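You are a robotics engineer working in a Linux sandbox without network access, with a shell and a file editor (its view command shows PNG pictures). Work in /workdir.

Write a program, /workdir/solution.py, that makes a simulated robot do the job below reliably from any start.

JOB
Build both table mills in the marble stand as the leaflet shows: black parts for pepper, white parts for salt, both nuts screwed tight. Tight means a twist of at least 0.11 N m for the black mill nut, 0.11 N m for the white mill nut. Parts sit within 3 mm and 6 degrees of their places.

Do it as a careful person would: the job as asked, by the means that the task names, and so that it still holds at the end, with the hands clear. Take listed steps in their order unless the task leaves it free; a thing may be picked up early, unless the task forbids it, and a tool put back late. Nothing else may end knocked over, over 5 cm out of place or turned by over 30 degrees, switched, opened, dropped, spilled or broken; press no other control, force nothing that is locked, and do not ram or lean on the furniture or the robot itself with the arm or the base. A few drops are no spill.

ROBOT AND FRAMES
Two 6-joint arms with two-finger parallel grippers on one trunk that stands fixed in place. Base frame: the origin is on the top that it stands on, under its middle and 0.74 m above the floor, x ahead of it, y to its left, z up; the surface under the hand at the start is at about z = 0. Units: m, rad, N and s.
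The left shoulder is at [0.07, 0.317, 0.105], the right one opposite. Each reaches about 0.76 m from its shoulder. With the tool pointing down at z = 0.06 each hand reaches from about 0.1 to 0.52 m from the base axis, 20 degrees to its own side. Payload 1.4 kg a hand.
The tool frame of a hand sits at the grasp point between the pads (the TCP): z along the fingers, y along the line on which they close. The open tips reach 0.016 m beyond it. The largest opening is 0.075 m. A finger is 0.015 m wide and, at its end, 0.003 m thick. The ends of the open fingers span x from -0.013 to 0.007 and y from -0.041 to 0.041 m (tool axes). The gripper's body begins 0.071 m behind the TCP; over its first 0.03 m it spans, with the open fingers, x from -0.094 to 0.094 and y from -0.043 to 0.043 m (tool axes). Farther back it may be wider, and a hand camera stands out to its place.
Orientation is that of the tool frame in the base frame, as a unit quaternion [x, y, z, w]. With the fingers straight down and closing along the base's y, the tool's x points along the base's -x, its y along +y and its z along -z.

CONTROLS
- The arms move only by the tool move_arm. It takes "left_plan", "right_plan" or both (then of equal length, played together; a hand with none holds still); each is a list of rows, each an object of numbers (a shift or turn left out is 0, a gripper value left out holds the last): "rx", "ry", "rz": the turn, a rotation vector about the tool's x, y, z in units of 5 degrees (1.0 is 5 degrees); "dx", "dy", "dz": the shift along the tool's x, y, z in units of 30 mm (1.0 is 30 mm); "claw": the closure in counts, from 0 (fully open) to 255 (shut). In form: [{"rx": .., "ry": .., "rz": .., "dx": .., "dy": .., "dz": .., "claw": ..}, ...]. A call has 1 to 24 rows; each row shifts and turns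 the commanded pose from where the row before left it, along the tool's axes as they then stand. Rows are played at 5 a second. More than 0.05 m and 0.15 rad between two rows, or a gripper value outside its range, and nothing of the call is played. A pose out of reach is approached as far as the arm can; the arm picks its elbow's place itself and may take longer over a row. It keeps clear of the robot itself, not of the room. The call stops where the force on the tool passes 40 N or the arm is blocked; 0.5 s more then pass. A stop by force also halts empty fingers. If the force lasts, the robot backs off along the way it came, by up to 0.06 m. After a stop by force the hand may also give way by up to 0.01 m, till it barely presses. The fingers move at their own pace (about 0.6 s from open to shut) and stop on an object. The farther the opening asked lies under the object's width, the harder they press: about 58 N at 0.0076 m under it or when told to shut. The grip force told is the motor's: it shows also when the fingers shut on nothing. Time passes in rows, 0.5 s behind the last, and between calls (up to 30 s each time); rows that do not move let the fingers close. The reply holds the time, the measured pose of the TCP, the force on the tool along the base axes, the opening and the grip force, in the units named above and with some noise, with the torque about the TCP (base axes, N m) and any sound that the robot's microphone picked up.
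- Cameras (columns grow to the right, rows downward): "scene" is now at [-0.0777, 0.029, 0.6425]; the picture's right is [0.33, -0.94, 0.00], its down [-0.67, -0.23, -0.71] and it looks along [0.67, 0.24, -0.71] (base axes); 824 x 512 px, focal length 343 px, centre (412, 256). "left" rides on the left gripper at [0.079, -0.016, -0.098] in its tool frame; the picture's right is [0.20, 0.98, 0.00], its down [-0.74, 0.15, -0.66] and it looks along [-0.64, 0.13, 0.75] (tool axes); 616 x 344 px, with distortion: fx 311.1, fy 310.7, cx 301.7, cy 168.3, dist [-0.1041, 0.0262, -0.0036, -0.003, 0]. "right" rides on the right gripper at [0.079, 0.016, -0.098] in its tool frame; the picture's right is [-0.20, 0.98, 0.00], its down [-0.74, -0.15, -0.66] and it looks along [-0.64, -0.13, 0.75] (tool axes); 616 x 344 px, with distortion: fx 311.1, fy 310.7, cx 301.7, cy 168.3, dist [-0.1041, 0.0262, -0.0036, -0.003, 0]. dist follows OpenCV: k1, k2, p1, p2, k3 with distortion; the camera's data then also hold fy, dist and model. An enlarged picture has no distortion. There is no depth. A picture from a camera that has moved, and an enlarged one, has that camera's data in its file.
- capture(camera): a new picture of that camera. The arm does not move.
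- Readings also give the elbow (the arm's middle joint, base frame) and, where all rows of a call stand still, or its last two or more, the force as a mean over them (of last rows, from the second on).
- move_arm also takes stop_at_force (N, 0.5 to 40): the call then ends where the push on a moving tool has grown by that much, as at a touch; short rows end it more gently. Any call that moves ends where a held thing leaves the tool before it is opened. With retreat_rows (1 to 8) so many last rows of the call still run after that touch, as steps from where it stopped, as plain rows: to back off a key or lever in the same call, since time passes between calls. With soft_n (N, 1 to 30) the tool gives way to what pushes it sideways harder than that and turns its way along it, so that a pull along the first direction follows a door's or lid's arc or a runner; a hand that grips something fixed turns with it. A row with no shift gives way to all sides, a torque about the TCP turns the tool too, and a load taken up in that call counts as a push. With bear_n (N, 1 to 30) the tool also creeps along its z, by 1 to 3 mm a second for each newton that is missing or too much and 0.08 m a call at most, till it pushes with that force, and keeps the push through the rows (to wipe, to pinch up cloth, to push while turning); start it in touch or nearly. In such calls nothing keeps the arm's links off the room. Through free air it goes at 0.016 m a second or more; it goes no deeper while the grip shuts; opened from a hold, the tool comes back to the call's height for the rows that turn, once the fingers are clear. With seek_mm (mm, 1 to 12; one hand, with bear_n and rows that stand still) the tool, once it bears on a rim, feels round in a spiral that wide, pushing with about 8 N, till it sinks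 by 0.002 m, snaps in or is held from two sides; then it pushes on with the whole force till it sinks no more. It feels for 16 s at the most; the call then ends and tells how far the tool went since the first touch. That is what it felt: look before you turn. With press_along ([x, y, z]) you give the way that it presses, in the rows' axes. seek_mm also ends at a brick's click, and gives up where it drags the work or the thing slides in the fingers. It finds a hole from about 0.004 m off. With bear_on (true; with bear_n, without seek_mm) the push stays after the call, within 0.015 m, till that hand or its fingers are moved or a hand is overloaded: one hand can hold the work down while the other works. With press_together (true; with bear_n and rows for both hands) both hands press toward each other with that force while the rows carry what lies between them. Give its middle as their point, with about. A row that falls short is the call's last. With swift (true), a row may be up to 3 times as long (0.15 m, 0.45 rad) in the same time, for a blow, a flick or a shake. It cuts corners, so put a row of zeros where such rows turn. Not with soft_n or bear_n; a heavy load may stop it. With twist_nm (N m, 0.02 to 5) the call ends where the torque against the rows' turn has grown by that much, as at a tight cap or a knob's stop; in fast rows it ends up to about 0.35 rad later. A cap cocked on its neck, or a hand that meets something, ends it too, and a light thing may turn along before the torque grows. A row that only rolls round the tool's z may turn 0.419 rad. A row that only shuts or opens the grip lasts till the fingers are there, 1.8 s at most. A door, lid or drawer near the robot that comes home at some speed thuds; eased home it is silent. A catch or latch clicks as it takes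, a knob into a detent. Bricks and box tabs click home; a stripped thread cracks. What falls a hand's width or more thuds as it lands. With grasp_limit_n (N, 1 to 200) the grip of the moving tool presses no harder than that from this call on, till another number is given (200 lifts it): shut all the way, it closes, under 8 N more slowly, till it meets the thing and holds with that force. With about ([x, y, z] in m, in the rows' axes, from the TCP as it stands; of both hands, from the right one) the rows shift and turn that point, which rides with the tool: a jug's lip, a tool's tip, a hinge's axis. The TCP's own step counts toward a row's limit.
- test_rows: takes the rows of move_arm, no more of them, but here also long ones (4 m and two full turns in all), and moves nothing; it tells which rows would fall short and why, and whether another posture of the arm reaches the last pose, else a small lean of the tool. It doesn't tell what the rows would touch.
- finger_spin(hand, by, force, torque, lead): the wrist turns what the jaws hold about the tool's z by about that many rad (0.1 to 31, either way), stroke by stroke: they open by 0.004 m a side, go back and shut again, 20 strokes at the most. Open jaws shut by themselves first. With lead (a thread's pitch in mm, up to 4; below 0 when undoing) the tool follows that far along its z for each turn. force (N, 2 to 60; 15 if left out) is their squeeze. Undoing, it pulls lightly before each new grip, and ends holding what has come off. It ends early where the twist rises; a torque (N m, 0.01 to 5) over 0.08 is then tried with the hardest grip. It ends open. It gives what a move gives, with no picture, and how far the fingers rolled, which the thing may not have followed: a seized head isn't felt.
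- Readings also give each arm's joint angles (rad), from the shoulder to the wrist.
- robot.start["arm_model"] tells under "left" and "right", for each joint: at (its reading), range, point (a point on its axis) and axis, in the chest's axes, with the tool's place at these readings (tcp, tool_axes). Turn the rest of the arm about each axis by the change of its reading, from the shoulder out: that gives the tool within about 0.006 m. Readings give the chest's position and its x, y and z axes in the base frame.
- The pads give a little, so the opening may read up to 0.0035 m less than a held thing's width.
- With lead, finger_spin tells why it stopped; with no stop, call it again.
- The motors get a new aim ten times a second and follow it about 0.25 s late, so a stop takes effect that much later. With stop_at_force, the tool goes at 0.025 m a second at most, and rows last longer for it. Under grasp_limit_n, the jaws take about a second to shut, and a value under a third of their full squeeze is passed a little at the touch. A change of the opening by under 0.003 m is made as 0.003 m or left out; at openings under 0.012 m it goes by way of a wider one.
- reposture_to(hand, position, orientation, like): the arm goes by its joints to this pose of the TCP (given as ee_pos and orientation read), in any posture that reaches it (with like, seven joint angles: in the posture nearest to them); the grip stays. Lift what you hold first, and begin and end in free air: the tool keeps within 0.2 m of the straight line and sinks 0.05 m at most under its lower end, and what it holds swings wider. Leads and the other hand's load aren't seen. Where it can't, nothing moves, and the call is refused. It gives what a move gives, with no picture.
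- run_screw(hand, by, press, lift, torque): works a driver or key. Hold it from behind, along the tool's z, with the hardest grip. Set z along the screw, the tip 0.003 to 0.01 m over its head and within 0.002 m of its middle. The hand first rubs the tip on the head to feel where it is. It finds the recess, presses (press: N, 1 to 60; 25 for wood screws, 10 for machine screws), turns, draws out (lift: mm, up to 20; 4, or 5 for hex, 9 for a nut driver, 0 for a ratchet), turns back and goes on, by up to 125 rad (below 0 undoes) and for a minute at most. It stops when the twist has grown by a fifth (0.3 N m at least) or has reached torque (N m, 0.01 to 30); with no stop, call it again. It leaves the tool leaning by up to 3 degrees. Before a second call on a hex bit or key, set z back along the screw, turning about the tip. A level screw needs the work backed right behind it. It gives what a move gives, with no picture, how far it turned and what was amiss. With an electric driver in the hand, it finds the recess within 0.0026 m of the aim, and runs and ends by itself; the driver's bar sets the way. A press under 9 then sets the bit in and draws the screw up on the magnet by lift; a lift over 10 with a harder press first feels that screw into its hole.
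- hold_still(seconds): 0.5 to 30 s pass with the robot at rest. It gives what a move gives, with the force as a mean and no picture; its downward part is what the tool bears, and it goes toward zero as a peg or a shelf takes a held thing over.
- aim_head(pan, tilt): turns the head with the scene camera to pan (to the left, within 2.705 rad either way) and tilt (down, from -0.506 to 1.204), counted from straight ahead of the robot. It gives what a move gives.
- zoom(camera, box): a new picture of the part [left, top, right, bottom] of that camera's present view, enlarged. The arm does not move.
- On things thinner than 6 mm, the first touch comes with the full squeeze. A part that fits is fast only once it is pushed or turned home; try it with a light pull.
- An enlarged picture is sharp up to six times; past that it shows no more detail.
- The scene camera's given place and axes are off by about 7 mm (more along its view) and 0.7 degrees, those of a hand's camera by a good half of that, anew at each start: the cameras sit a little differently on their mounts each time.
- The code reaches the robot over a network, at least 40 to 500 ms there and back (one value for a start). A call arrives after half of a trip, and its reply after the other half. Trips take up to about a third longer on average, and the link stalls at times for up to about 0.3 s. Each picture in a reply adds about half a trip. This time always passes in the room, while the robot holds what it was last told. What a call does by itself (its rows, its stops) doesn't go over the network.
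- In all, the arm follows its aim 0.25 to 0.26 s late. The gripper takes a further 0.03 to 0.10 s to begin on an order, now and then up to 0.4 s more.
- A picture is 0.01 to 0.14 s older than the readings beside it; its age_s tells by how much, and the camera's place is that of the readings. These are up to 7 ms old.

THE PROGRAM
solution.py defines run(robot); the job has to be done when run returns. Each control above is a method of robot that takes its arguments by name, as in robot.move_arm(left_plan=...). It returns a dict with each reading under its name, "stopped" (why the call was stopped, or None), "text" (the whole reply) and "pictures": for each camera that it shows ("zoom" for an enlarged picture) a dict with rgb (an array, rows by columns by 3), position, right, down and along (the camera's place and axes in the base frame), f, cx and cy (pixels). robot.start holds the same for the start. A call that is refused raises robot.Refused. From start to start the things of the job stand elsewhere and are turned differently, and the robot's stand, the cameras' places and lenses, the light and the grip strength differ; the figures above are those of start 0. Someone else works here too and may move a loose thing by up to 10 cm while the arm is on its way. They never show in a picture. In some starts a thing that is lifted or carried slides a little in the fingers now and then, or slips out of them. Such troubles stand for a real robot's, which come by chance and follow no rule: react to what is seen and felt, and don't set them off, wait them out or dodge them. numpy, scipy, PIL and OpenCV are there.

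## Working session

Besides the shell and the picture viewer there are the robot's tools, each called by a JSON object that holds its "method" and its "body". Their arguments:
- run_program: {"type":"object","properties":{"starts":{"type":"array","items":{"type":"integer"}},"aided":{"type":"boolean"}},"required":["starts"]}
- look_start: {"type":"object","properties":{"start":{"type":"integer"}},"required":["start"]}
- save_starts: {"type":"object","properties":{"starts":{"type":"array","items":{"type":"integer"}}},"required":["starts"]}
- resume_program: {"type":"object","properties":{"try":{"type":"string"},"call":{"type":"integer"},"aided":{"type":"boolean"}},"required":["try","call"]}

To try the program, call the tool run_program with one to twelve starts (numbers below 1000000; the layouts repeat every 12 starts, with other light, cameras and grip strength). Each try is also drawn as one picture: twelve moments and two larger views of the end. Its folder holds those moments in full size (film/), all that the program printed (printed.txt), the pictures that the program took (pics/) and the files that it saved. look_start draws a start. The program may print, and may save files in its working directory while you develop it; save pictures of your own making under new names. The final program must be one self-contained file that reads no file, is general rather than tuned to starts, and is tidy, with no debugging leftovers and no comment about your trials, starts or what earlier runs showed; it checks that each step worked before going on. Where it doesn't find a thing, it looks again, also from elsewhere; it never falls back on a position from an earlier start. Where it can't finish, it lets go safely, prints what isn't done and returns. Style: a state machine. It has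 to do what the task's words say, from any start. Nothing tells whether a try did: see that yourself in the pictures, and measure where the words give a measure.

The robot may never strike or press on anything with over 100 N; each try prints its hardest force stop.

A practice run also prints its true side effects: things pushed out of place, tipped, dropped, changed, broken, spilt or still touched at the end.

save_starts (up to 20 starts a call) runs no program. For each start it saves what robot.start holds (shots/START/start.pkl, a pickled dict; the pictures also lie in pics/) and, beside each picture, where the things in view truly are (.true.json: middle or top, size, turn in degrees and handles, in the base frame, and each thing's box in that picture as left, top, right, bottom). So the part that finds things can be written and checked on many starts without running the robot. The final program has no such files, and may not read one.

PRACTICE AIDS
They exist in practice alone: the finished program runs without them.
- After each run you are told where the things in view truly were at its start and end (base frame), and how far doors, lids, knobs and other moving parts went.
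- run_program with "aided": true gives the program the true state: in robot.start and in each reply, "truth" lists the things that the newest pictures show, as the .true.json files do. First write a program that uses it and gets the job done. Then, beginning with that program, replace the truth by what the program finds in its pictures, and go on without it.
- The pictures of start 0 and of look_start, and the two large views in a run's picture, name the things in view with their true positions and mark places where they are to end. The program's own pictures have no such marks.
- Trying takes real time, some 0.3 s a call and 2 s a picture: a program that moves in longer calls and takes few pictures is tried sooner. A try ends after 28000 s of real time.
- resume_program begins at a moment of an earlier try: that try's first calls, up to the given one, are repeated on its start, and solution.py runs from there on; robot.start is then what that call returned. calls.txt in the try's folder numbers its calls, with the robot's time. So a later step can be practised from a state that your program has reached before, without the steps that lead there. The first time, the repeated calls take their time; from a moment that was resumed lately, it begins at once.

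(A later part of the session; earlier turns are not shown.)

View /tmp/m0.png

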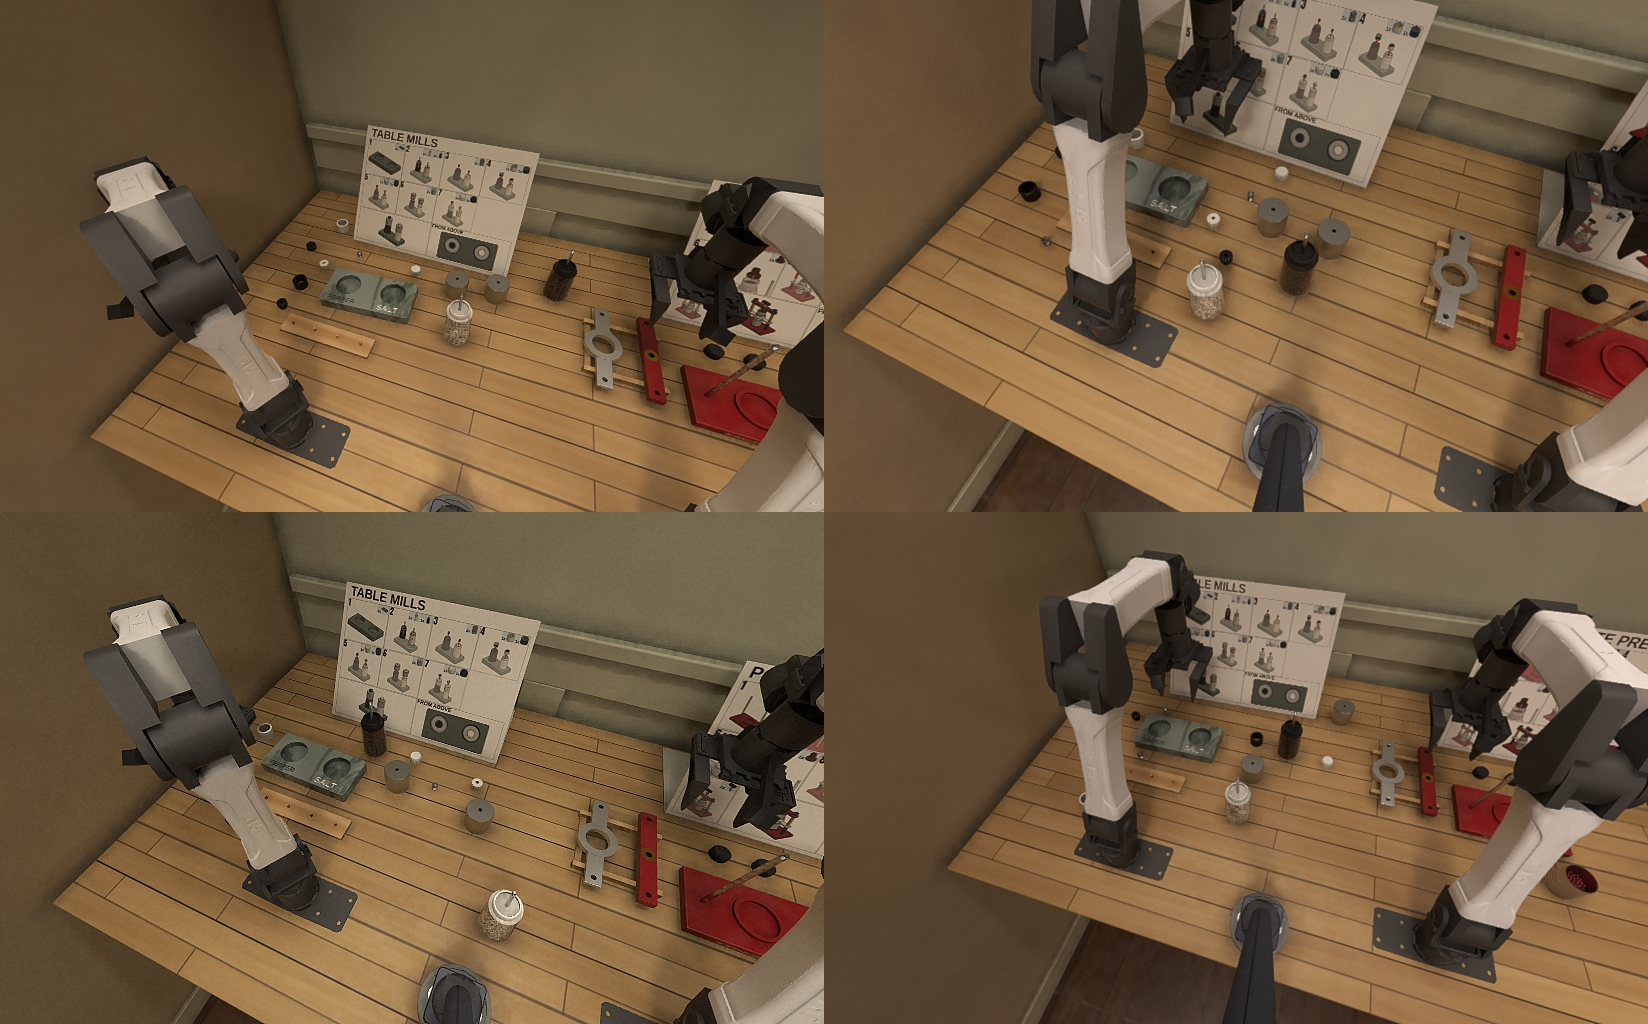

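View /tmp/m1.png

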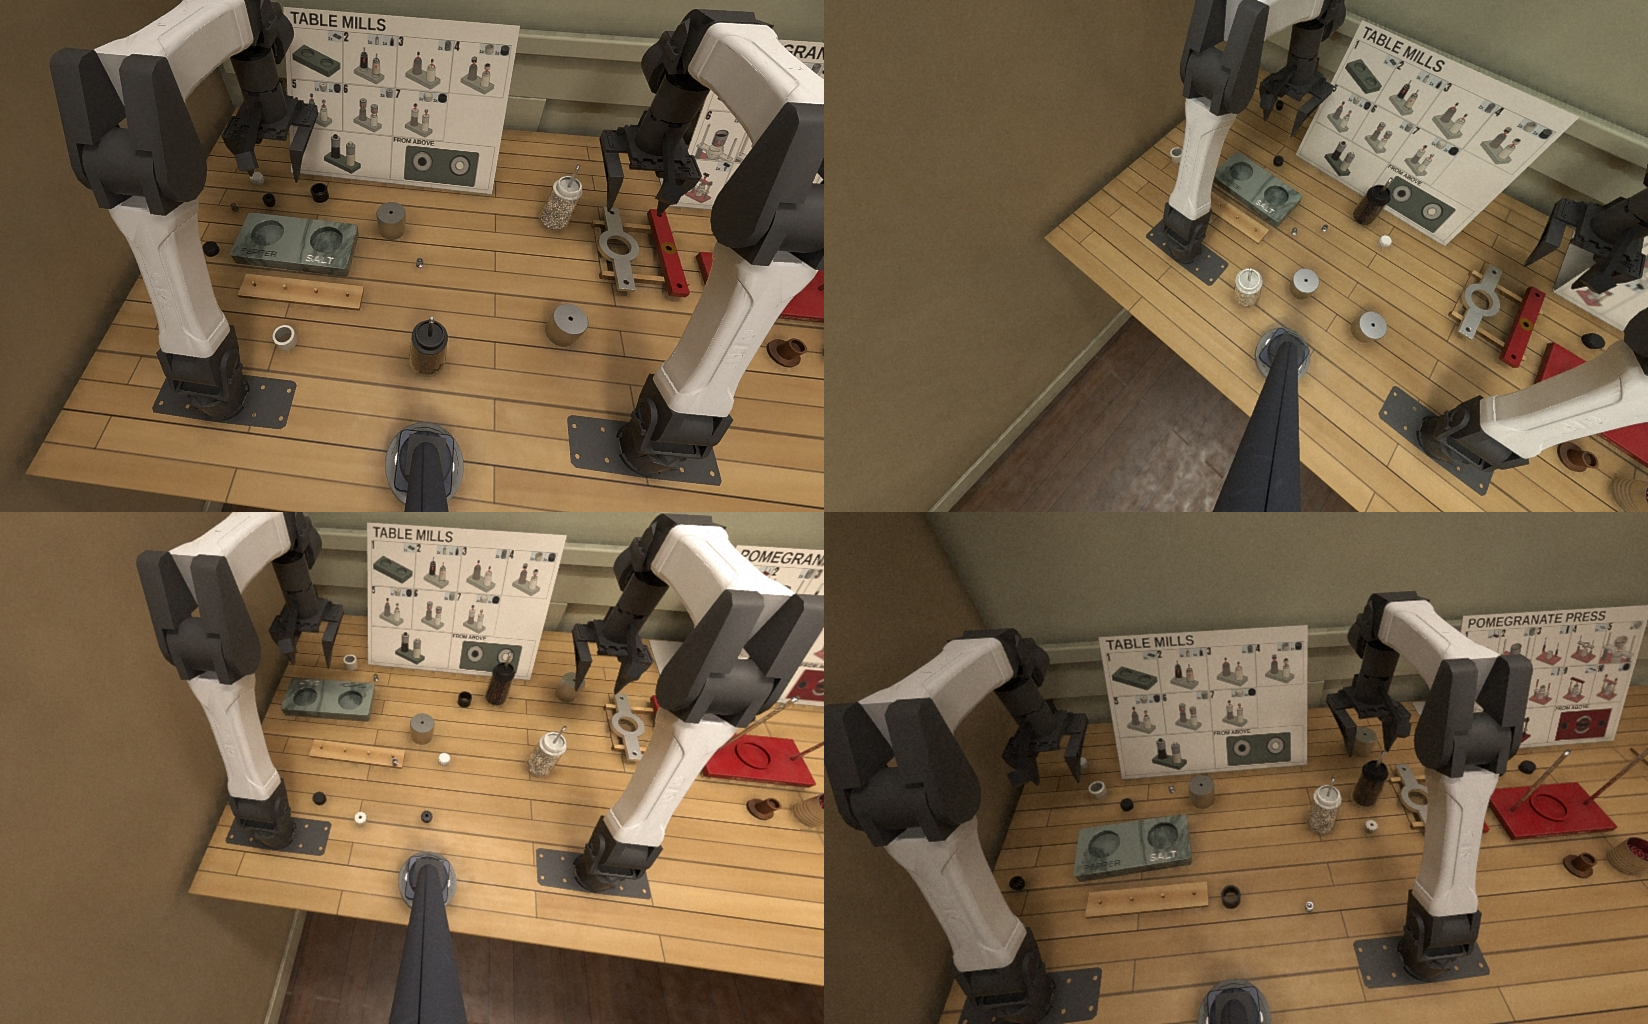

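View /tmp/m2.png

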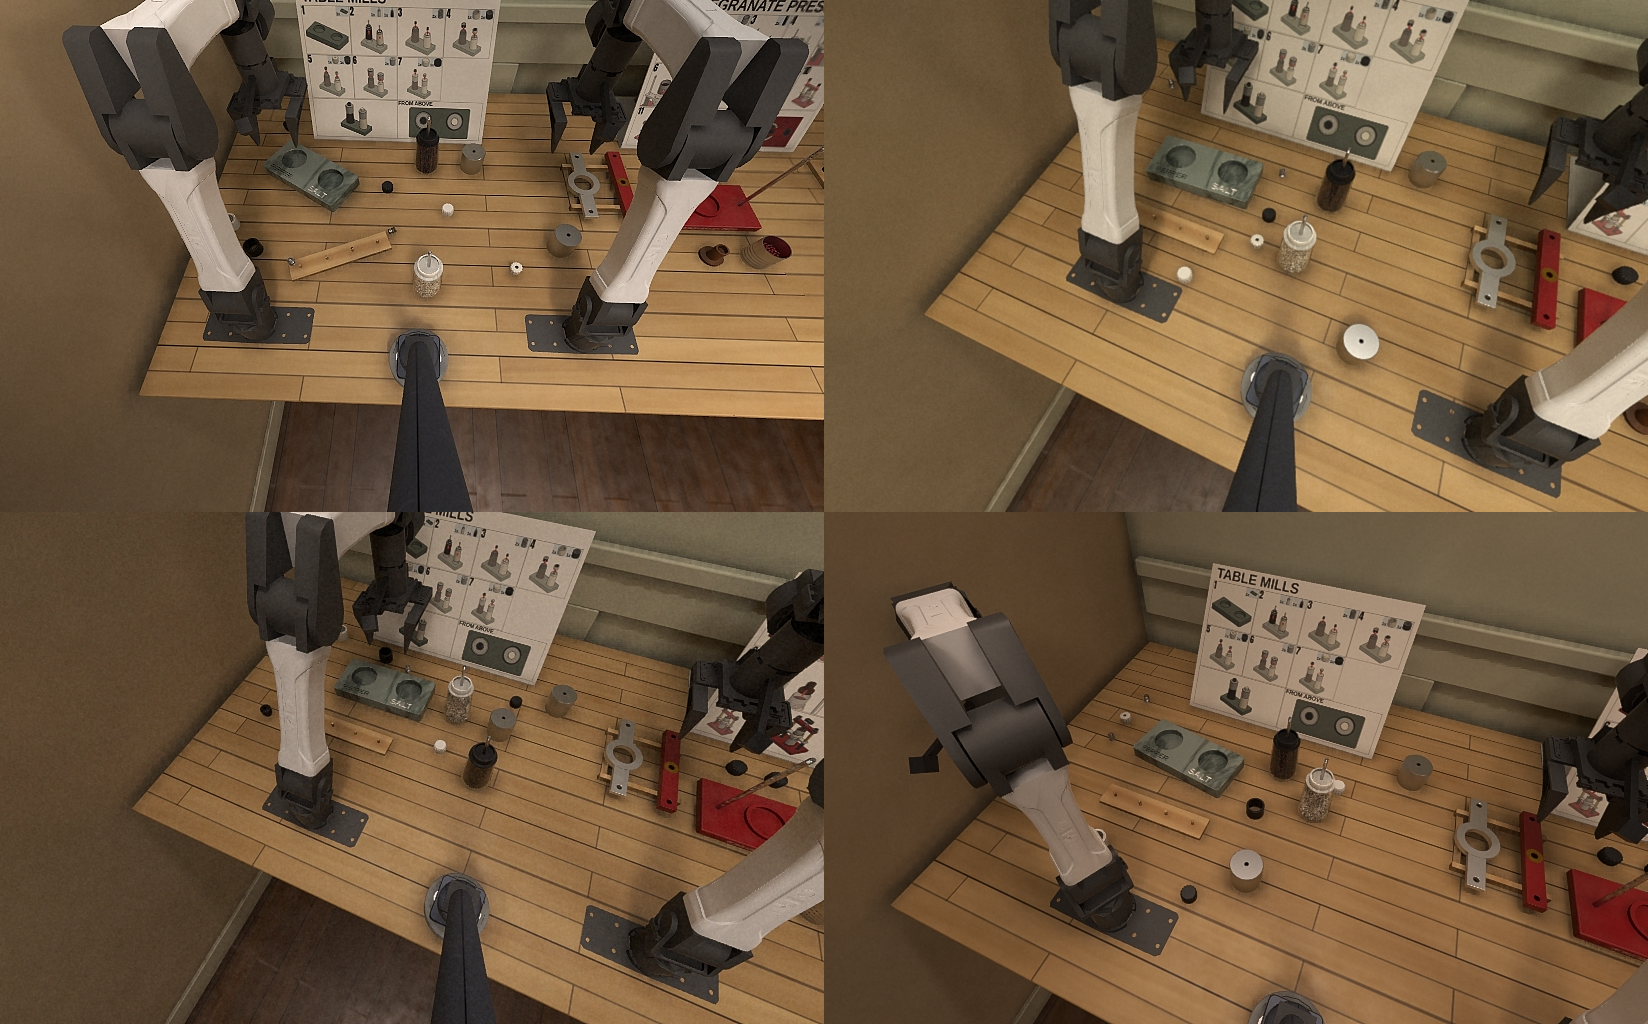

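```bash
mkdir -p /workdir/dev && cd /workdir/dev && cat > kin0.py <<'E'
import numpy as np, pickle
from scipy.spatial.transform import Rotation as Rot
class Kin:
    def __init__(s, m, chest):
        s.q0=np.array(m['at']); s.lim=np.array(m['range']); s.p=np.array(m['point'])+chest
        a=np.array(m['axis'],float); n=np.linalg.norm(a,axis=1); s.a=a/np.where(n>0,n,1)[:,None]
        s.tcp=np.array(m['tcp'])+chest
        U,_,V=np.linalg.svd(np.array(m['tool_axes']).T); s.R0=U@V
        s.J=[0,1,3,4,5,6]
    def fk(s,q,full=False):
        R=np.eye(3); t=np.zeros(3); P=[];A=[]
        for i in s.J:
            P.append(R@s.p[i]+t); A.append(R@s.a[i])
            Ri=Rot.from_rotvec(s.a[i]*(q[i]-s.q0[i])).as_matrix()
            t=t+R@(s.p[i]-Ri@s.p[i]); R=R@Ri
        p=R@s.tcp+t; Rt=R@s.R0
        return (p,Rt,np.array(P),np.array(A)) if full else (p,Rt)
    def ik(s,p,R,q):
        q=np.array(q,float)
        for it in range(60):
            pp,RR,P,A=s.fk(q,True)
            e=np.r_[p-pp,0.2*Rot.from_matrix(R@RR.T).as_rotvec()]
            if np.linalg.norm(e)<1e-5: break
            Jm=np.vstack([np.cross(A,pp-P).T,0.2*A.T])
            d=np.linalg.solve(Jm.T@Jm+1e-4*np.eye(6),Jm.T@e)
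            d*=min(1,0.4/np.abs(d).max())
            q[s.J]+=d; q=np.clip(q,s.lim[:,0],s.lim[:,1])
        return q,np.linalg.norm(e)
def down(yaw,lean=0):
    return Rot.from_euler('z',yaw).as_matrix()@Rot.from_euler('y',-lean).as_matrix()@np.diag([-1.,1,-1])
if __name__=='__main__':
    np.set_printoptions(precision=4,suppress=True,linewidth=150)
    for n in (0,1,5):
        st=pickle.load(open(f'../shots/{n}/start.pkl','rb'))
        for h in('left','right'):
            k=Kin(st['arm_model'][h],np.array([0,0,.105]))
            q=np.array([0,0,0,np.pi/2,np.pi/2,np.pi/2,0])
            p,R,P,A=k.fk(q,True); print(n,h,p,R.ravel()); 
            if n==1: print(np.c_[P,A])
    k=Kin(st['arm_model']['left'],np.array([0,0,.105]))
    for lean in (0,.3,.6,1.0):
      print('lean',lean)
      for z in (0.01,0.05,0.1,0.15,0.2,0.25,0.3):
        ok=[]
        for r in np.arange(0.04,0.75,0.01):
            q,e=k.ik(np.array([0.06+r,0.3,z]),down(0,lean),k.q0)
            if e<1e-3: ok.append(r)
        print(z,(round(min(ok),2),round(max(ok),2)) if ok else None)
E
python3 kin0.py
```

```text
0 left [0.2809 0.3    0.1887] [-1.      0.0001 -0.0001  0.0001  1.     -0.0001  0.0001 -0.0001 -1.    ]
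0 right [ 0.281  -0.3     0.1888] [-1.  0. -0.  0.  1. -0.  0. -0. -1.]
1 left [0.281  0.3001 0.1887] [-1.      0.     -0.0001  0.      1.      0.0001  0.0001  0.0001 -1.    ]
[[ 0.06    0.3     0.0641  0.      0.     -1.    ]
 [ 0.08    0.3     0.105   0.      1.      0.    ]
 [ 0.08    0.3     0.3691  0.      1.     -0.    ]
 [ 0.325   0.3     0.429   0.      1.      0.    ]
 [ 0.3645  0.3     0.355   1.     -0.     -0.0002]
 [ 0.325   0.3     0.3197  0.0001 -0.      1.    ]]
1 right [ 0.281  -0.3     0.1887] [-1.     -0.0001 -0.     -0.0001  1.      0.0001  0.      0.0001 -1.    ]
[[ 0.06   -0.3     0.0641  0.      0.      1.    ]
 [ 0.08   -0.3     0.105   0.      1.      0.    ]
 [ 0.0799 -0.2999  0.3691  0.      1.     -0.    ]
 [ 0.325  -0.2999  0.429   0.      1.     -0.    ]
 [ 0.3645 -0.3     0.355  -1.      0.      0.    ]
 [ 0.325  -0.3     0.3197 -0.      0.0001 -1.    ]]
5 left [0.281  0.3    0.1888] [-1.     -0.      0.0002 -0.      1.      0.0001 -0.0002  0.0001 -1.    ]
5 right [ 0.281  -0.3     0.1887] [-1.      0.0001 -0.0002  0.0001  1.      0.0001  0.0002  0.0001 -1.    ]
lean 0
0.01 (np.float64(0.04), np.float64(0.46))
0.05 (np.float64(0.04), np.float64(0.45))
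0.1 (np.float64(0.04), np.float64(0.41))
0.15 (np.float64(0.1), np.float64(0.34))
0.2 None
0.25 None
0.3 None
lean 0.3
0.01 (np.float64(0.04), np.float64(0.54))
0.05 (np.float64(0.04), np.float64(0.53))
0.1 (np.float64(0.04), np.float64(0.5))
0.15 (np.float64(0.07), np.float64(0.47))
0.2 (np.float64(0.12), np.float64(0.42))
0.25 None
0.3 None
lean 0.6
0.01 (np.float64(0.08), np.float64(0.62))
0.05 (np.float64(0.06), np.float64(0.6))
0.1 (np.float64(0.04), np.float64(0.58))
0.15 (np.float64(0.05), np.float64(0.56))
0.2 (np.float64(0.07), np.float64(0.52))
0.25 (np.float64(0.11), np.float64(0.48))
0.3 (np.float64(0.18), np.float64(0.41))
lean 1.0
0.01 (np.float64(0.25), np.float64(0.71))
0.05 (np.float64(0.17), np.float64(0.7))
0.1 (np.float64(0.14), np.float64(0.69))
0.15 (np.float64(0.09), np.float64(0.67))
0.2 (np.float64(0.04), np.float64(0.64))
0.25 (np.float64(0.04), np.float64(0.61))
0.3 (np.float64(0.06), np.float64(0.56))
```

```bash
cd /workdir; cat > solution.py <<'E'
import numpy as np, time, os, sys
def run(robot):
    print(os.getcwd(), sys.path[:3], os.listdir('.')[:20], os.path.exists('/workdir/dev/kin0.py'))
    def show(tag,r):
        print(tag, r['time'], r['stopped'], r['left_ee_pos'], r['left_orientation'], r['left_wrist_force'], r['left_gripper_width'], list(r['pictures']), round(time.time()-t0,1))
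    t0=time.time()
    r=robot.move_arm(left_plan=[{'dz':-1.0}]*2); print(r['text']); print(r.keys()); show('up60',r)
    r=robot.move_arm(left_plan=[{}]); show('zero',r)
    r=robot.hold_still(seconds=1); show('hold',r); print(r['text'])
    for i in range(8):
        r=robot.move_arm(left_plan=[{'dx':-1/30}]); show('x+1',r)
    for i in range(10):
        r=robot.move_arm(left_plan=[{'dx':1/30}]); show('x-1',r)
    for i in range(8):
        r=robot.move_arm(left_plan=[{'dy':1/30}]); show('y+1',r)
    for i in range(10):
        r=robot.move_arm(left_plan=[{'dy':-1/30}]); show('y-1',r)
    for i in range(10):
        r=robot.move_arm(left_plan=[{'dz':1/30}]); show('z-1',r)
    r=robot.test_rows(left_plan=[{'dx':-20}]); print(r['text'])
    r=robot.reposture_to(hand='left',position=[0.25,0.3,0.2],orientation=[0,1,0,0]); show('rep',r); print(r['text'])
    r=robot.capture(camera='left'); print(r['text'],r.keys())
    r=robot.zoom(camera='left',box=[200,80,400,260]); print(r['text'],r.keys(),{k:(v if k!='rgb' else v.shape) for k,v in r['pictures']['zoom'].items()})
    r=robot.aim_head(pan=0.6,tilt=0.9); show('aim',r)
E
```

```text
(no output)
```

{"method": "run_program", "body": {"starts": [3]}}

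```text
start 3: the program crashed; ended at 45 s after 51 calls; force stops 0; side effects: none; picture: runs/003_start3/film.png
truly, at the start (base frame, m): marble mill stand middle [0.368, 0.299, 0.013], turned -89.0 degrees; peppercorn jar middle [0.404, 0.023, 0.074], turned 116.0 degrees; mill spring middle [0.451, 0.374, 0.008], turned -151.0 degrees; black grinding ring middle [0.417, 0.106, 0.012], turned -120.0 degrees; black grinding cone middle [0.407, 0.441, 0.01], turned -131.0 degrees; steel mill crown middle [0.558, -0.094, 0.025], turned -149.0 degrees; rock salt jar middle [0.208, 0.096, 0.074], turned -10.0 degrees; mill spring middle [0.292, 0.373, 0.008], turned 109.0 degrees; white grinding ring middle [0.142, 0.427, 0.012], turned -114.0 degrees; steel mill crown middle [0.315, 0.092, 0.025], turned 99.0 degrees; white mill nut middle [0.397, -0.076, 0.009], turned 50.0 degrees; red crossbar middle [0.4, -0.3, 0.021], turned 0.0 degrees; bar rest middle [0.4, -0.255, 0.007], turned 0.0 degrees; funnel bridge middle [0.4, -0.215, 0.018], turned 0.0 degrees; black thumb nut middle [0.465, -0.43, 0.009], turned -180.0 degrees; red press base middle [0.35, -0.465, 0.097], turned -90.0 degrees
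truly, at the end (base frame, m): marble mill stand middle [0.368, 0.299, 0.013], turned -89.0 degrees; peppercorn jar middle [0.404, 0.023, 0.074], turned 116.0 degrees; mill spring middle [0.451, 0.374, 0.008], turned -151.0 degrees; black grinding ring middle [0.417, 0.106, 0.012], turned -120.0 degrees; black grinding cone middle [0.407, 0.441, 0.01], turned -131.0 degrees; steel mill crown middle [0.558, -0.094, 0.025], turned -149.0 degrees; rock salt jar middle [0.208, 0.096, 0.074], turned -10.0 degrees; mill spring middle [0.292, 0.373, 0.008], turned 109.0 degrees; white grinding ring middle [0.142, 0.427, 0.012], turned -114.0 degrees; steel mill crown middle [0.315, 0.092, 0.025], turned 99.0 degrees; white mill nut middle [0.397, -0.076, 0.009], turned 50.0 degrees; red crossbar middle [0.4, -0.3, 0.021], turned 0.0 degrees; bar rest middle [0.4, -0.255, 0.007], turned 0.0 degrees; funnel bridge middle [0.4, -0.215, 0.018], turned 0.0 degrees; black thumb nut middle [0.465, -0.43, 0.009], turned -180.0 degrees; red press base middle [0.35, -0.465, 0.097], turned -90.0 degrees
 0.001] [1.3, 0.2, 0.6] 0.0749 [] 14.0
y-1 30.0 None [0.3957, 0.3018, 0.1541] [0.0, 1.0, -0.003, 0.002] [0.2, 1.4, -0.6] 0.0749 [] 14.4
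y-1 30.9 None [0.3958, 0.3015, 0.154] [0.0, 1.0, -0.003, 0.002] [0.5, -0.4, 0.6] 0.0749 [] 14.8
y-1 31.7 None [0.3949, 0.2998, 0.1535] [0.0, 1.0, -0.003, 0.0] [2.0, 0.1, 1.4] 0.0749 [] 15.2
y-1 32.6 None [0.395, 0.2986, 0.1537] [0.0, 1.0, -0.003, 0.0] [-0.5, 0.3, 0.4] 0.0749 [] 15.8
y-1 33.5 None [0.395, 0.2985, 0.1538] [0.0, 1.0, -0.003, 0.001] [-0.3, 0.1, -0.5] 0.0749 [] 16.2
y-1 34.4 None [0.3955, 0.2963, 0.1536] [0.0, 1.0, -0.003, 0.001] [1.5, 0.7, 0.2] 0.0749 [] 16.6
y-1 35.3 None [0.3956, 0.2958, 0.1539] [0.0, 1.0, -0.003, 0.002] [-0.5, 0.4, 0.0] 0.0749 [] 17.0
z-1 36.1 None [0.3956, 0.2954, 0.1528] [0.0, 1.0, -0.003, 0.001] [1.5, -0.1, 0.0] 0.0749 [] 17.4
z-1 37.0 None [0.3956, 0.2954, 0.1527] [0.0, 1.0, -0.003, 0.001] [1.0, 0.1, 1.0] 0.0749 [] 17.8
z-1 37.9 None [0.395, 0.2951, 0.1508] [0.0, 1.0, -0.003, -0.001] [2.5, -0.8, 1.3] 0.0749 [] 18.3
z-1 38.8 None [0.3953, 0.2952, 0.1504] [-0.001, 1.0, -0.003, 0.0] [1.1, 0.5, 0.9] 0.0749 [] 18.7
z-1 39.7 None [0.3954, 0.2958, 0.149] [-0.001, 1.0, -0.003, 0.0] [1.0, -0.2, 1.1] 0.0749 [] 19.1
z-1 40.6 None [0.3952, 0.2951, 0.1477] [-0.001, 1.0, -0.003, 0.0] [2.5, -0.6, 1.1] 0.0749 [] 19.5
z-1 41.4 None [0.3955, 0.2953, 0.1465] [-0.001, 1.0, -0.003, 0.0] [1.9, -0.6, 1.3] 0.0749 [] 20.0
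z-1 42.3 None [0.3954, 0.2953, 0.1465] [-0.001, 1.0, -0.003, 0.0] [1.4, 0.9, 0.3] 0.0749 [] 20.4
z-1 43.3 None [0.3944, 0.2951, 0.1447] [-0.001, 1.0, -0.003, -0.001] [-0.2, 0.0, 0.3] 0.0749 [] 21.0
z-1 44.2 None [0.3955, 0.2953, 0.1448] [-0.001, 1.0, -0.003, 0.001] [0.5, -0.4, -0.2] 0.0749 [] 21.4
left hand would fall short: row 1 (row 1: joint 4 at its end (1 is at the shoulder); short by 0.577 m and 0.0 rad; no clear posture reaches the last pose from here)
Traceback (most recent call last):
  File "solution.py", line 21, in run
    r=robot.reposture_to(hand='left',position=[0.25,0.3,0.2],orientation=[0,1,0,0]); show('rep',r); print(r['text'])
Refused: it found no way there; nothing moved
```

```bash
cd /workdir; head -c 9000 runs/003_start3/printed.txt
```

```text
time: 0.8
left_ee_pos: [0.3977, 0.2966, 0.1544]
left_orientation: [-0.002, 1.0, -0.003, 0.003]
left_wrist_force: [0.2, -0.5, 0.0]
left_wrist_torque: [0.03, -0.02, -0.04]
left_gripper_width: 0.0749
left_gripper_force: 0.2
left_joint angles: [0.005, 0.443, 0.0, 1.162, 1.531, 1.566, 0.009]
left_elbow: [0.193, 0.2991, 0.343]
left hand out of reach, approached as far as the arm can: row 1 (row 1: joint 4 at its end (1 is at the shoulder); short by 0.011 m and 0.0 rad)
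right_ee_pos: [0.3994, -0.2976, 0.1307]
right_orientation: [0.004, 1.0, 0.003, 0.003]
right_wrist_force: [-0.1, -0.3, -0.2]
right_wrist_torque: [0.02, 0.0, 0.01]
right_gripper_width: 0.0749
right_gripper_force: 0.0
right_joint angles: [0.003, 0.433, 0.0, 1.272, 1.429, 1.566, 0.01]
right_elbow: [0.1912, -0.3, 0.3449]
left joints allow a turn about the tool's z of: [2.094, -2.094]
chest position: [-0.0, 0.0001, 0.1049]
chest axes: [[1.0, 0.0, 0.0], [0.0, 1.0, 0.0], [0.0, 0.0, 1.0]]
head pan, tilt: [0.272, 0.97]
dict_keys(['stopped', 'text', 'time', 'left_ee_pos', 'left_orientation', 'left_wrist_force', 'left_wrist_torque', 'left_gripper_width', 'left_gripper_force', 'left_joint angles', 'left_elbow', 'left hand out of reach, approached as far as the arm can', 'right_ee_pos', 'right_orientation', 'right_wrist_force', 'right_wrist_torque', 'right_gripper_width', 'right_gripper_force', 'right_joint angles', 'right_elbow', "left joints allow a turn about the tool's z of", 'chest position', 'chest axes', 'head pan, tilt', 'pictures'])
up60 0.8 None [0.3977, 0.2966, 0.1544] [-0.002, 1.0, -0.003, 0.003] [0.2, -0.5, 0.0] 0.0749 [] 0.4
zero 1.7 None [0.3977, 0.2967, 0.1544] [-0.002, 1.0, -0.003, 0.003] [0.4, 0.2, -0.6] 0.0749 [] 0.8
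hold 3.4 None [0.3977, 0.2967, 0.1544] [-0.002, 1.0, -0.003, 0.003] [-0.8, -0.2, 0.2] 0.0749 [] 1.5
time: 3.4
left_ee_pos: [0.3977, 0.2967, 0.1544]
left_orientation: [-0.002, 1.0, -0.003, 0.003]
left_wrist_force: [-0.8, -0.2, 0.2]
left_mean force: [-0.78, -0.18, -0.61]
left_wrist_torque: [0.01, 0.01, 0.0]
left_gripper_width: 0.0749
left_gripper_force: 0.0
left_joint angles: [0.005, 0.443, 0.0, 1.162, 1.531, 1.566, 0.009]
left_elbow: [0.193, 0.2991, 0.343]
right_ee_pos: [0.3994, -0.2976, 0.1307]
right_orientation: [0.004, 1.0, 0.003, 0.003]
right_wrist_force: [-0.2, 0.1, -0.3]
right_mean force: [0.12, 0.02, -0.09]
right_wrist_torque: [0.01, 0.02, 0.01]
right_gripper_width: 0.0749
right_gripper_force: 0.2
right_joint angles: [0.003, 0.433, 0.0, 1.272, 1.429, 1.566, 0.01]
right_elbow: [0.1912, -0.3, 0.3449]
chest position: [-0.0, 0.0001, 0.1049]
chest axes: [[1.0, 0.0, 0.0], [0.0, 1.0, 0.0], [0.0, 0.0, 1.0]]
head pan, tilt: [0.272, 0.97]
x+1 4.3 None [0.3985, 0.2971, 0.1547] [-0.002, 1.0, -0.003, 0.003] [-1.2, 0.2, -0.8] 0.0749 [] 1.8
x+1 5.2 None [0.399, 0.2971, 0.1542] [-0.002, 1.0, -0.003, 0.003] [-2.6, -0.8, -0.9] 0.0749 [] 2.2
x+1 6.1 None [0.4, 0.297, 0.1544] [-0.002, 1.0, -0.003, 0.004] [-2.0, 0.0, -1.1] 0.0749 [] 2.8
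x+1 6.9 None [0.4013, 0.297, 0.1536] [-0.002, 1.0, -0.003, 0.004] [-2.5, 0.3, -0.4] 0.0749 [] 3.1
x+1 7.8 None [0.4026, 0.2971, 0.1537] [-0.002, 1.0, -0.002, 0.005] [-2.1, -1.0, -0.4] 0.0749 [] 3.5
x+1 8.7 None [0.4029, 0.2968, 0.1533] [-0.002, 1.0, -0.002, 0.005] [0.7, 0.8, 0.1] 0.0749 [] 3.9
x+1 9.6 None [0.4031, 0.2967, 0.153] [-0.002, 1.0, -0.002, 0.005] [-0.5, 0.5, 0.6] 0.0749 [] 4.3
x+1 10.5 None [0.4049, 0.2971, 0.1534] [-0.002, 1.0, -0.002, 0.006] [-1.6, 0.6, -0.6] 0.0749 [] 4.7
x-1 11.4 None [0.4042, 0.2975, 0.1528] [-0.003, 1.0, -0.002, 0.005] [1.6, -0.6, 0.9] 0.0749 [] 5.2
x-1 12.2 None [0.4041, 0.2975, 0.1528] [-0.003, 1.0, -0.002, 0.005] [2.5, 0.5, 0.8] 0.0749 [] 5.6
x-1 13.3 None [0.4029, 0.2967, 0.1529] [-0.002, 1.0, -0.003, 0.003] [2.7, -0.6, 0.2] 0.0749 [] 6.1
x-1 14.2 None [0.4021, 0.297, 0.1523] [-0.002, 1.0, -0.003, 0.003] [1.5, -0.4, 0.8] 0.0749 [] 6.5
x-1 15.1 None [0.4007, 0.2973, 0.1529] [-0.002, 1.0, -0.003, 0.003] [2.2, -0.5, -0.1] 0.0749 [] 6.9
x-1 15.9 None [0.4006, 0.2971, 0.1531] [-0.002, 1.0, -0.003, 0.003] [2.0, 0.6, 0.6] 0.0749 [] 7.3
x-1 16.8 None [0.399, 0.2974, 0.1535] [-0.003, 1.0, -0.003, 0.003] [1.7, 0.4, 1.2] 0.0749 [] 7.9
x-1 17.7 None [0.3987, 0.2971, 0.1544] [-0.002, 1.0, -0.003, 0.003] [-1.0, -0.4, -1.8] 0.0749 [] 8.4
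x-1 18.5 None [0.3974, 0.2971, 0.1538] [-0.002, 1.0, -0.003, 0.001] [2.3, 0.8, 0.9] 0.0749 [] 8.8
x-1 19.4 None [0.3963, 0.2967, 0.1542] [-0.002, 1.0, -0.003, 0.001] [1.5, 0.1, 1.1] 0.0749 [] 9.3
y+1 20.3 None [0.3957, 0.2974, 0.1536] [-0.003, 1.0, -0.003, 0.0] [1.6, 0.6, 0.9] 0.0749 [] 9.7
y+1 21.1 None [0.3956, 0.2985, 0.1537] [-0.004, 1.0, -0.002, 0.001] [0.9, 0.2, 1.2] 0.0749 [] 10.1
y+1 22.0 None [0.3953, 0.3002, 0.1536] [-0.004, 1.0, -0.002, 0.0] [1.1, 0.7, -0.2] 0.0749 [] 10.7
y+1 22.9 None [0.3952, 0.3002, 0.1536] [-0.004, 1.0, -0.002, 0.0] [0.7, -0.7, 0.4] 0.0749 [] 11.1
y+1 23.8 None [0.3958, 0.3016, 0.1538] [-0.004, 1.0, -0.002, 0.001] [1.1, -0.1, 0.2] 0.0749 [] 11.4
y+1 24.7 None [0.3956, 0.3034, 0.1538] [-0.004, 1.0, -0.002, 0.001] [0.3, -0.3, 0.4] 0.0749 [] 11.9
y+1 25.6 None [0.3956, 0.3034, 0.1538] [-0.004, 1.0, -0.002, 0.001] [1.0, -0.3, 0.1] 0.0749 [] 12.3
y+1 26.5 None [0.396, 0.3053, 0.1543] [-0.004, 1.0, -0.002, 0.002] [-0.2, -0.1, -0.7] 0.0749 [] 12.7
y-1 27.4 None [0.3961, 0.3043, 0.1544] [-0.002, 1.0, -0.003, 0.002] [-0.7, 0.3, -0.2] 0.0749 [] 13.2
y-1 28.2 None [0.396, 0.3036, 0.1545] [-0.001, 1.0, -0.003, 0.002] [-0.6, 0.6, -0.4] 0.0749 [] 13.6
y-1 29.1 None [0.3955, 0.302, 0.1539] [-0.001, 1.0, -0.003, 0.001] [1.3, 0.2, 0.6] 0.0749 [] 14.0
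y-1 30.0 None [0.3957, 0.3018, 0.1541] [0.0, 1.0, -0.003, 0.002] [0.2, 1.4, -0.6] 0.0749 [] 14.4
y-1 30.9 None [0.3958, 0.3015, 0.154] [0.0, 1.0, -0.003, 0.002] [0.5, -0.4, 0.6] 0.0749 [] 14.8
y-1 31.7 None [0.3949, 0.2998, 0.1535] [0.0, 1.0, -0.003, 0.0] [2.0, 0.1, 1.4] 0.0749 [] 15.2
y-1 32.6 None [0.395, 0.2986, 0.1537] [0.0, 1.0, -0.003, 0.0] [-0.5, 0.3, 0.4] 0.0749 [] 15.8
y-1 33.5 None [0.395, 0.2985, 0.1538] [0.0, 1.0, -0.003, 0.001] [-0.3, 0.1, -0.5] 0.0749 [] 16.2
y-1 34.4 None [0.3955, 0.2963, 0.1536] [0.0, 1.0, -0.003, 0.001] [1.5, 0.7, 0.2] 0.0749 [] 16.6
y-1 35.3 None [0.3956, 0.2958, 0.1539] [0.0, 1.0, -0.003, 0.002] [-0.5, 0.4, 0.0] 0.0749 [] 17.0
z-1 36.1 None [0.3956, 0.2954, 0.1528] [0.0, 1.0, -0.003, 0.001] [1.5, -0.1, 0.0] 0.0749 [] 17.4
z-1 37.0 None [0.3956, 0.2954, 0.1527] [0.0, 1.0, -0.003, 0.001] [1.0, 0.1, 1.0] 0.0749 [] 17.8
z-1 37.9 None [0.395, 0.2951, 0.1508] [0.0, 1.0, -0.003, -0.001] [2.5, -0.8, 1.3] 0.0749 [] 18.3
z-1 38.8 None [0.3953, 0.2952, 0.1504] [-0.001, 1.0, -0.003, 0.0] [1.1, 0.5, 0.9] 0.0749 [] 18.7
z-1 39.7 None [0.3954, 0.2958, 0.149] [-0.001, 1.0, -0.003, 0.0] [1.0, -0.2, 1.1] 0.0749 [] 19.1
z-1 40.6 None [0.3952, 0.2951, 0.1477] [-0.001, 1.0, -0.003, 0.0] [2.5, -0.6, 1.1] 0.0749 [] 19.5
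z-1 41.4 None [0.3955, 0.2953, 0.1465] [-0.001, 1.0, -0.003, 0.0] [1.9, -0.6, 1.3] 0.0749 [] 20.0
z-1 42.3 None [0.3954, 0.2953, 0.1465] [-0.001, 1.0, -0.003, 0.0] [1.4, 0.9, 0.3] 0.0749 [] 20.4
z-1 43.3 None [0.3944, 0.2951, 0.1447] [-0.001, 1.0, -0.003, -0.001] [-0.2, 0.0, 0.3] 0.0749 [] 21.0
z-1 44.2 None [0.3955, 0.2953, 0.1448] [-0.001, 1.0, -0.003, 0.001] [0.5, -0.4, -0.2] 0.0749 [] 21.4
left hand would fall short: row 1 (row 1: joint 4 at its end (1 is at the shoulder); short by 0.577 m and 0.0 rad; no clear posture reaches the last pose from here)
Traceback (most recent call last):
  File "solution.py", line 21, in run
    r=robot.reposture_to(hand='left',position=[0.25,0.3,0.2],orientation=[0,1,0,0]); show('rep',r); print(r['text'])
Refused: it found no way there; nothing moved
```

```bash
cd /workdir/dev && cat > lib0.py <<'E'
import numpy as np, pickle, time, cv2
from scipy.spatial.transform import Rotation as Rot
from kin0 import Kin, down
np.set_printoptions(precision=4,suppress=True,linewidth=160)
def rv(R): return Rot.from_matrix(R).as_rotvec()
def ex(v): return Rot.from_rotvec(v).as_matrix()
class Bot:
    def __init__(s,robot,model=None):
        s.r=robot; s.last=robot.start; s.log=[]; s.truth={}
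        m=robot.start.get('arm_model') or pickle.load(open('/workdir/shots/1/start.pkl','rb'))['arm_model']
        s.k={h:Kin(m[h],np.array([0,0,.105])) for h in('left','right')}
        s.note(robot.start); s.n=0
    def note(s,r):
        if 'left_ee_pos' in r: s.last=r
        s.tr=r.get('truth')
        return r
    def pose(s,h): return np.array(s.last[h+'_ee_pos']),Rot.from_quat(s.last[h+'_orientation']).as_matrix()
    def q(s,h): return np.array(s.last[h+'_joint angles'])
    def rows(s,poses):
        out=[]
        for (p0,R0),(p1,R1) in zip(poses,poses[1:]):
            d=R0.T@(p1-p0)/0.03; r=rv(R0.T@R1)/np.radians(5)
            out.append(dict(zip(('dx','dy','dz','rx','ry','rz'),map(float,np.r_[d,r]))))
        return out
    def play(s,h,rows,**kw):
        for i in range(0,len(rows),24):
            r=s.note(s.r.move_arm(**{h+'_plan':rows[i:i+24]},**kw))
            for l in r['text'].split('\n'):
                if 'reach' in l: print('   !',l)
            if r['stopped']: print('   stopped',r['stopped']); break
        return r
    def line(s,h,p,R=None,step=0.025,**kw):
        p0,R0=s.pose(h); R=R0 if R is None else R; p=np.array(p,float)
        w=rv(R0.T@R); n=int(max(np.linalg.norm(p-p0)/step,np.linalg.norm(w)/0.1))+1
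        return s.play(h,s.rows([(p0+(p-p0)*t,R0@ex(w*t)) for t in np.linspace(0,1,n+1)]),**kw)
    def jgo(s,h,q1):
        k=s.k[h]; q0=s.q(h)
        for n in range(1,200):
            P=[k.fk(q0+(q1-q0)*t) for t in np.linspace(0,1,n+1)]
            if all(np.linalg.norm(a[0]-b[0])<0.04 and np.linalg.norm(rv(a[1].T@b[1]))<0.13 for a,b in zip(P,P[1:])): break
        return s.play(h,s.rows(P))
    def go(s,h,p,R,fix=1):
        q,e=s.k[h].ik(np.array(p,float),R,s.q(h))
        if e>1e-3: print('   unreachable',p,e); return None
        r=s.jgo(h,q)
        for i in range(fix): r=s.line(h,p,R)
        return r
    def claw(s,h,w,**kw):
        return s.play(h,[{'claw':float(np.clip(255*(1-w/0.075),0,255))}],**kw)
    def pic(s,cam,box=None,tag=''):
        r=s.r.capture(camera=cam) if box is None else s.r.zoom(camera=cam,box=[float(b) for b in box])
        s.note(r); P=r['pictures'][cam if box is None else 'zoom']
        rec=dict(cam=cam,box=box,tag=tag,pic=P,truth=r.get('truth'),state={k:v for k,v in s.last.items() if k not in('pictures','truth','text','arm_model')})
        pickle.dump(rec,open(f'rec{s.n:03d}.pkl','wb')); s.n+=1
        return P
def proj(P,X):
    d=np.asarray(X,float)-P['position']; c=np.stack([d@P['right'],d@P['down'],d@P['along']],-1)
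    x=c[...,0]/c[...,2]; y=c[...,1]/c[...,2]
    if P.get('dist') is not None:
        k1,k2,p1,p2,k3=P['dist']; r2=x*x+y*y; g=1+k1*r2+k2*r2*r2
        x,y=x*g+2*p1*x*y+p2*(r2+2*x*x),y*g+p1*(r2+2*y*y)+2*p2*x*y
    return np.stack([P['f']*x+P['cx'],P.get('fy',P['f'])*y+P['cy']],-1)
E
cd ..; cat > solution.py <<'E'
import sys; sys.path.insert(0,'/workdir/dev')
from lib0 import *
def run(robot):
    b=Bot(robot)
    h='left'
    b.go(h,[0.33,0.3,0.25],down(0,0.6))
    t0=time.time(); b.pic(h); print(time.time()-t0)
    # stand from several poses, with different leans and yaws
    c=np.array([0.368,0.299,0.02])
    for yaw,lean,p in [(0,0,[.368,.3,.08]),(0,0,[.368,.3,.14]),(0,0,[.30,.3,.14]),(0,.3,[.368,.3,.12]),(0,.3,[.33,.3,.18]),(0,.6,[.33,.3,.12]),(0.7,0,[.368,.3,.12]),(1.4,0,[.368,.3,.12]),(0.7,0.3,[.368,.3,.12]),(0,0,[.368,.3,.08]),(-0.7,0,[.368,.3,.12]),(-1.4,0,[.368,.3,.12]),(-0.7,0.3,[.368,.3,.12]),(0,0,[.368,.3,.08])]:
        b.go(h,p,down(yaw,lean)); b.pic(h,tag=str((yaw,lean,p)))
        print(yaw,lean,p,b.pose(h)[0],np.degrees(rv(b.pose(h)[1]@down(yaw,lean).T)))
    b.claw(h,0.0); b.pic(h); b.pic(h,[220,60,400,200]); b.claw(h,0.03); b.pic(h); print(b.last['left_gripper_width']); b.claw(h,0.075)
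    b.go(h,[0.3,0.25,0.25],down(-0.3,0.6))
    b.go(h,[0.25,0.13,0.25],down(-0.9,0.6))
    P=b.pic(h)
    b.go(h,[0.22,0.1,0.19],down(-0.9,0.35))
    P=b.pic(h)
    for X in ([0.208,0.096,0.12],[0.315,0.092,0.03]):
        u=proj(P,X); print(u)
        t0=time.time(); b.pic(h,[max(0,u[0]-100),max(0,u[1]-80),min(616,u[0]+100),min(344,u[1]+80)]); print(time.time()-t0)
E
```

```text
(no output)
```

{"method": "run_program", "body": {"starts": [3], "aided": true}}

```text
start 3: the program ran to its end; ended at 56 s after 61 calls; force stops 0; side effects: none; picture: runs/004_start3/film.png
truly, at the start (base frame, m): marble mill stand middle [0.368, 0.299, 0.013], turned -89.0 degrees; peppercorn jar middle [0.404, 0.023, 0.074], turned 116.0 degrees; mill spring middle [0.451, 0.374, 0.008], turned -151.0 degrees; black grinding ring middle [0.417, 0.106, 0.012], turned -120.0 degrees; black grinding cone middle [0.407, 0.441, 0.01], turned -131.0 degrees; steel mill crown middle [0.558, -0.094, 0.025], turned -149.0 degrees; rock salt jar middle [0.208, 0.096, 0.074], turned -10.0 degrees; mill spring middle [0.292, 0.373, 0.008], turned 109.0 degrees; white grinding ring middle [0.142, 0.427, 0.012], turned -114.0 degrees; steel mill crown middle [0.315, 0.092, 0.025], turned 99.0 degrees; white mill nut middle [0.397, -0.076, 0.009], turned 50.0 degrees; red crossbar middle [0.4, -0.3, 0.021], turned 0.0 degrees; bar rest middle [0.4, -0.255, 0.007], turned 0.0 degrees; funnel bridge middle [0.4, -0.215, 0.018], turned 0.0 degrees; black thumb nut middle [0.465, -0.43, 0.009], turned -180.0 degrees; red press base middle [0.35, -0.465, 0.097], turned -90.0 degrees
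truly, at the end (base frame, m): marble mill stand middle [0.368, 0.299, 0.013], turned -89.0 degrees; peppercorn jar middle [0.404, 0.023, 0.074], turned 116.0 degrees; black grinding ring middle [0.417, 0.106, 0.012], turned -120.0 degrees; black grinding cone middle [0.407, 0.441, 0.01], turned -131.0 degrees; steel mill crown middle [0.558, -0.094, 0.025], turned -149.0 degrees; rock salt jar middle [0.208, 0.096, 0.074], turned -10.0 degrees; mill spring middle [0.292, 0.373, 0.008], turned 109.0 degrees; white grinding cone middle [0.224, 0.411, 0.019], turned 164.0 degrees; steel mill crown middle [0.315, 0.092, 0.025], turned 99.0 degrees; black mill nut middle [0.345, 0.577, 0.009], turned -175.0 degrees; white mill nut middle [0.397, -0.076, 0.009], turned 50.0 degrees; red crossbar middle [0.4, -0.3, 0.021], turned 0.0 degrees; bar rest middle [0.4, -0.255, 0.007], turned 0.0 degrees; funnel bridge middle [0.4, -0.215, 0.018], turned 0.0 degrees; black thumb nut middle [0.465, -0.43, 0.009], turned -180.0 degrees; red press base middle [0.35, -0.465, 0.097], turned -90.0 degrees
0.4212646484375
0 0 [0.368, 0.3, 0.08] [0.3689 0.3005 0.0804] [0.3438 0.     0.    ]
0 0 [0.368, 0.3, 0.14] [0.368  0.3006 0.1403] [ 0.     -0.1146 -0.1146]
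0 0 [0.3, 0.3, 0.14] [0.2996 0.2994 0.1405] [-0.1146  0.1146  0.3438]
0 0.3 [0.368, 0.3, 0.12] [0.3681 0.3003 0.1196] [-0.2779 -0.173   0.3055]
0 0.3 [0.33, 0.3, 0.18] [0.3302 0.2995 0.1803] [ 0.0171 -0.1903 -0.1134]
0 0.6 [0.33, 0.3, 0.12] [0.331  0.3003 0.1194] [ 0.1434 -0.0639 -0.0756]
0.7 0 [0.368, 0.3, 0.12] [0.3685 0.2993 0.1203] [ 0.147  -0.0684  0.2804]
1.4 0 [0.368, 0.3, 0.12] [0.3681 0.3    0.1203] [-0.0738  0.0876 -0.0307]
0.7 0.3 [0.368, 0.3, 0.12] [0.3678 0.3001 0.1202] [ 0.2821 -0.0895 -0.206 ]
0 0 [0.368, 0.3, 0.08] [0.3682 0.3007 0.0801] [ 0.4584  0.     -0.2292]
-0.7 0 [0.368, 0.3, 0.12] [0.368  0.2996 0.121 ] [-0.4015 -0.0974 -0.1333]
-1.4 0 [0.368, 0.3, 0.12] [0.3683 0.3011 0.1207] [-0.06   -0.2491 -0.1308]
-0.7 0.3 [0.368, 0.3, 0.12] [0.3679 0.3006 0.1199] [-0.0108  0.1733 -0.1148]
0 0 [0.368, 0.3, 0.08] [0.3676 0.2999 0.0804] [0.1146 0.1146 0.2292]
0.0299
[290.0132  34.8009]
0.4129958152770996
[377.3467  54.4653]
0.4077329635620117
```

```bash
cd /workdir; ls runs/004_start3/pics | grep png | tr '\n' ' '; cat > dev/mont.py <<'E'
import sys,glob,cv2,numpy as np
def mont(ims,cols,out,w=None):
    if w: ims=[cv2.resize(i,(w,int(i.shape[0]*w/i.shape[1])),interpolation=cv2.INTER_AREA) for i in ims]
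    H=max(i.shape[0] for i in ims); W=max(i.shape[1] for i in ims); rows=(len(ims)+cols-1)//cols
    M=np.zeros((H*rows,W*cols,3),np.uint8)
    for k,i in enumerate(ims): M[(k//cols)*H:(k//cols)*H+i.shape[0],(k%cols)*W:(k%cols)*W+i.shape[1]]=i
    cv2.imwrite(out,M)
if __name__=='__main__':
    mont([cv2.imread(f) for f in sys.argv[4:]],int(sys.argv[2]),sys.argv[1],int(sys.argv[3]) or None)
E
cd runs/004_start3/pics; python3 ../../../dev/mont.py /tmp/a.png 3 0 $(ls *_left.png | sed -n '2,4p;6,9p;13p;17,20p')
```

```text
000_left.png 000_right.png 000_scene.png 003_left.png 007_left.png 010_left.png 013_left.png 017_left.png 020_left.png 024_left.png 027_left.png 031_left.png 034_left.png 038_left.png 041_left.png 045_left.png 048_left.png 052_left.png 054_left.png 055_zoom.png 057_left.png 065_left.png 068_left.png 069_zoom.png 070_zoom.png 
```

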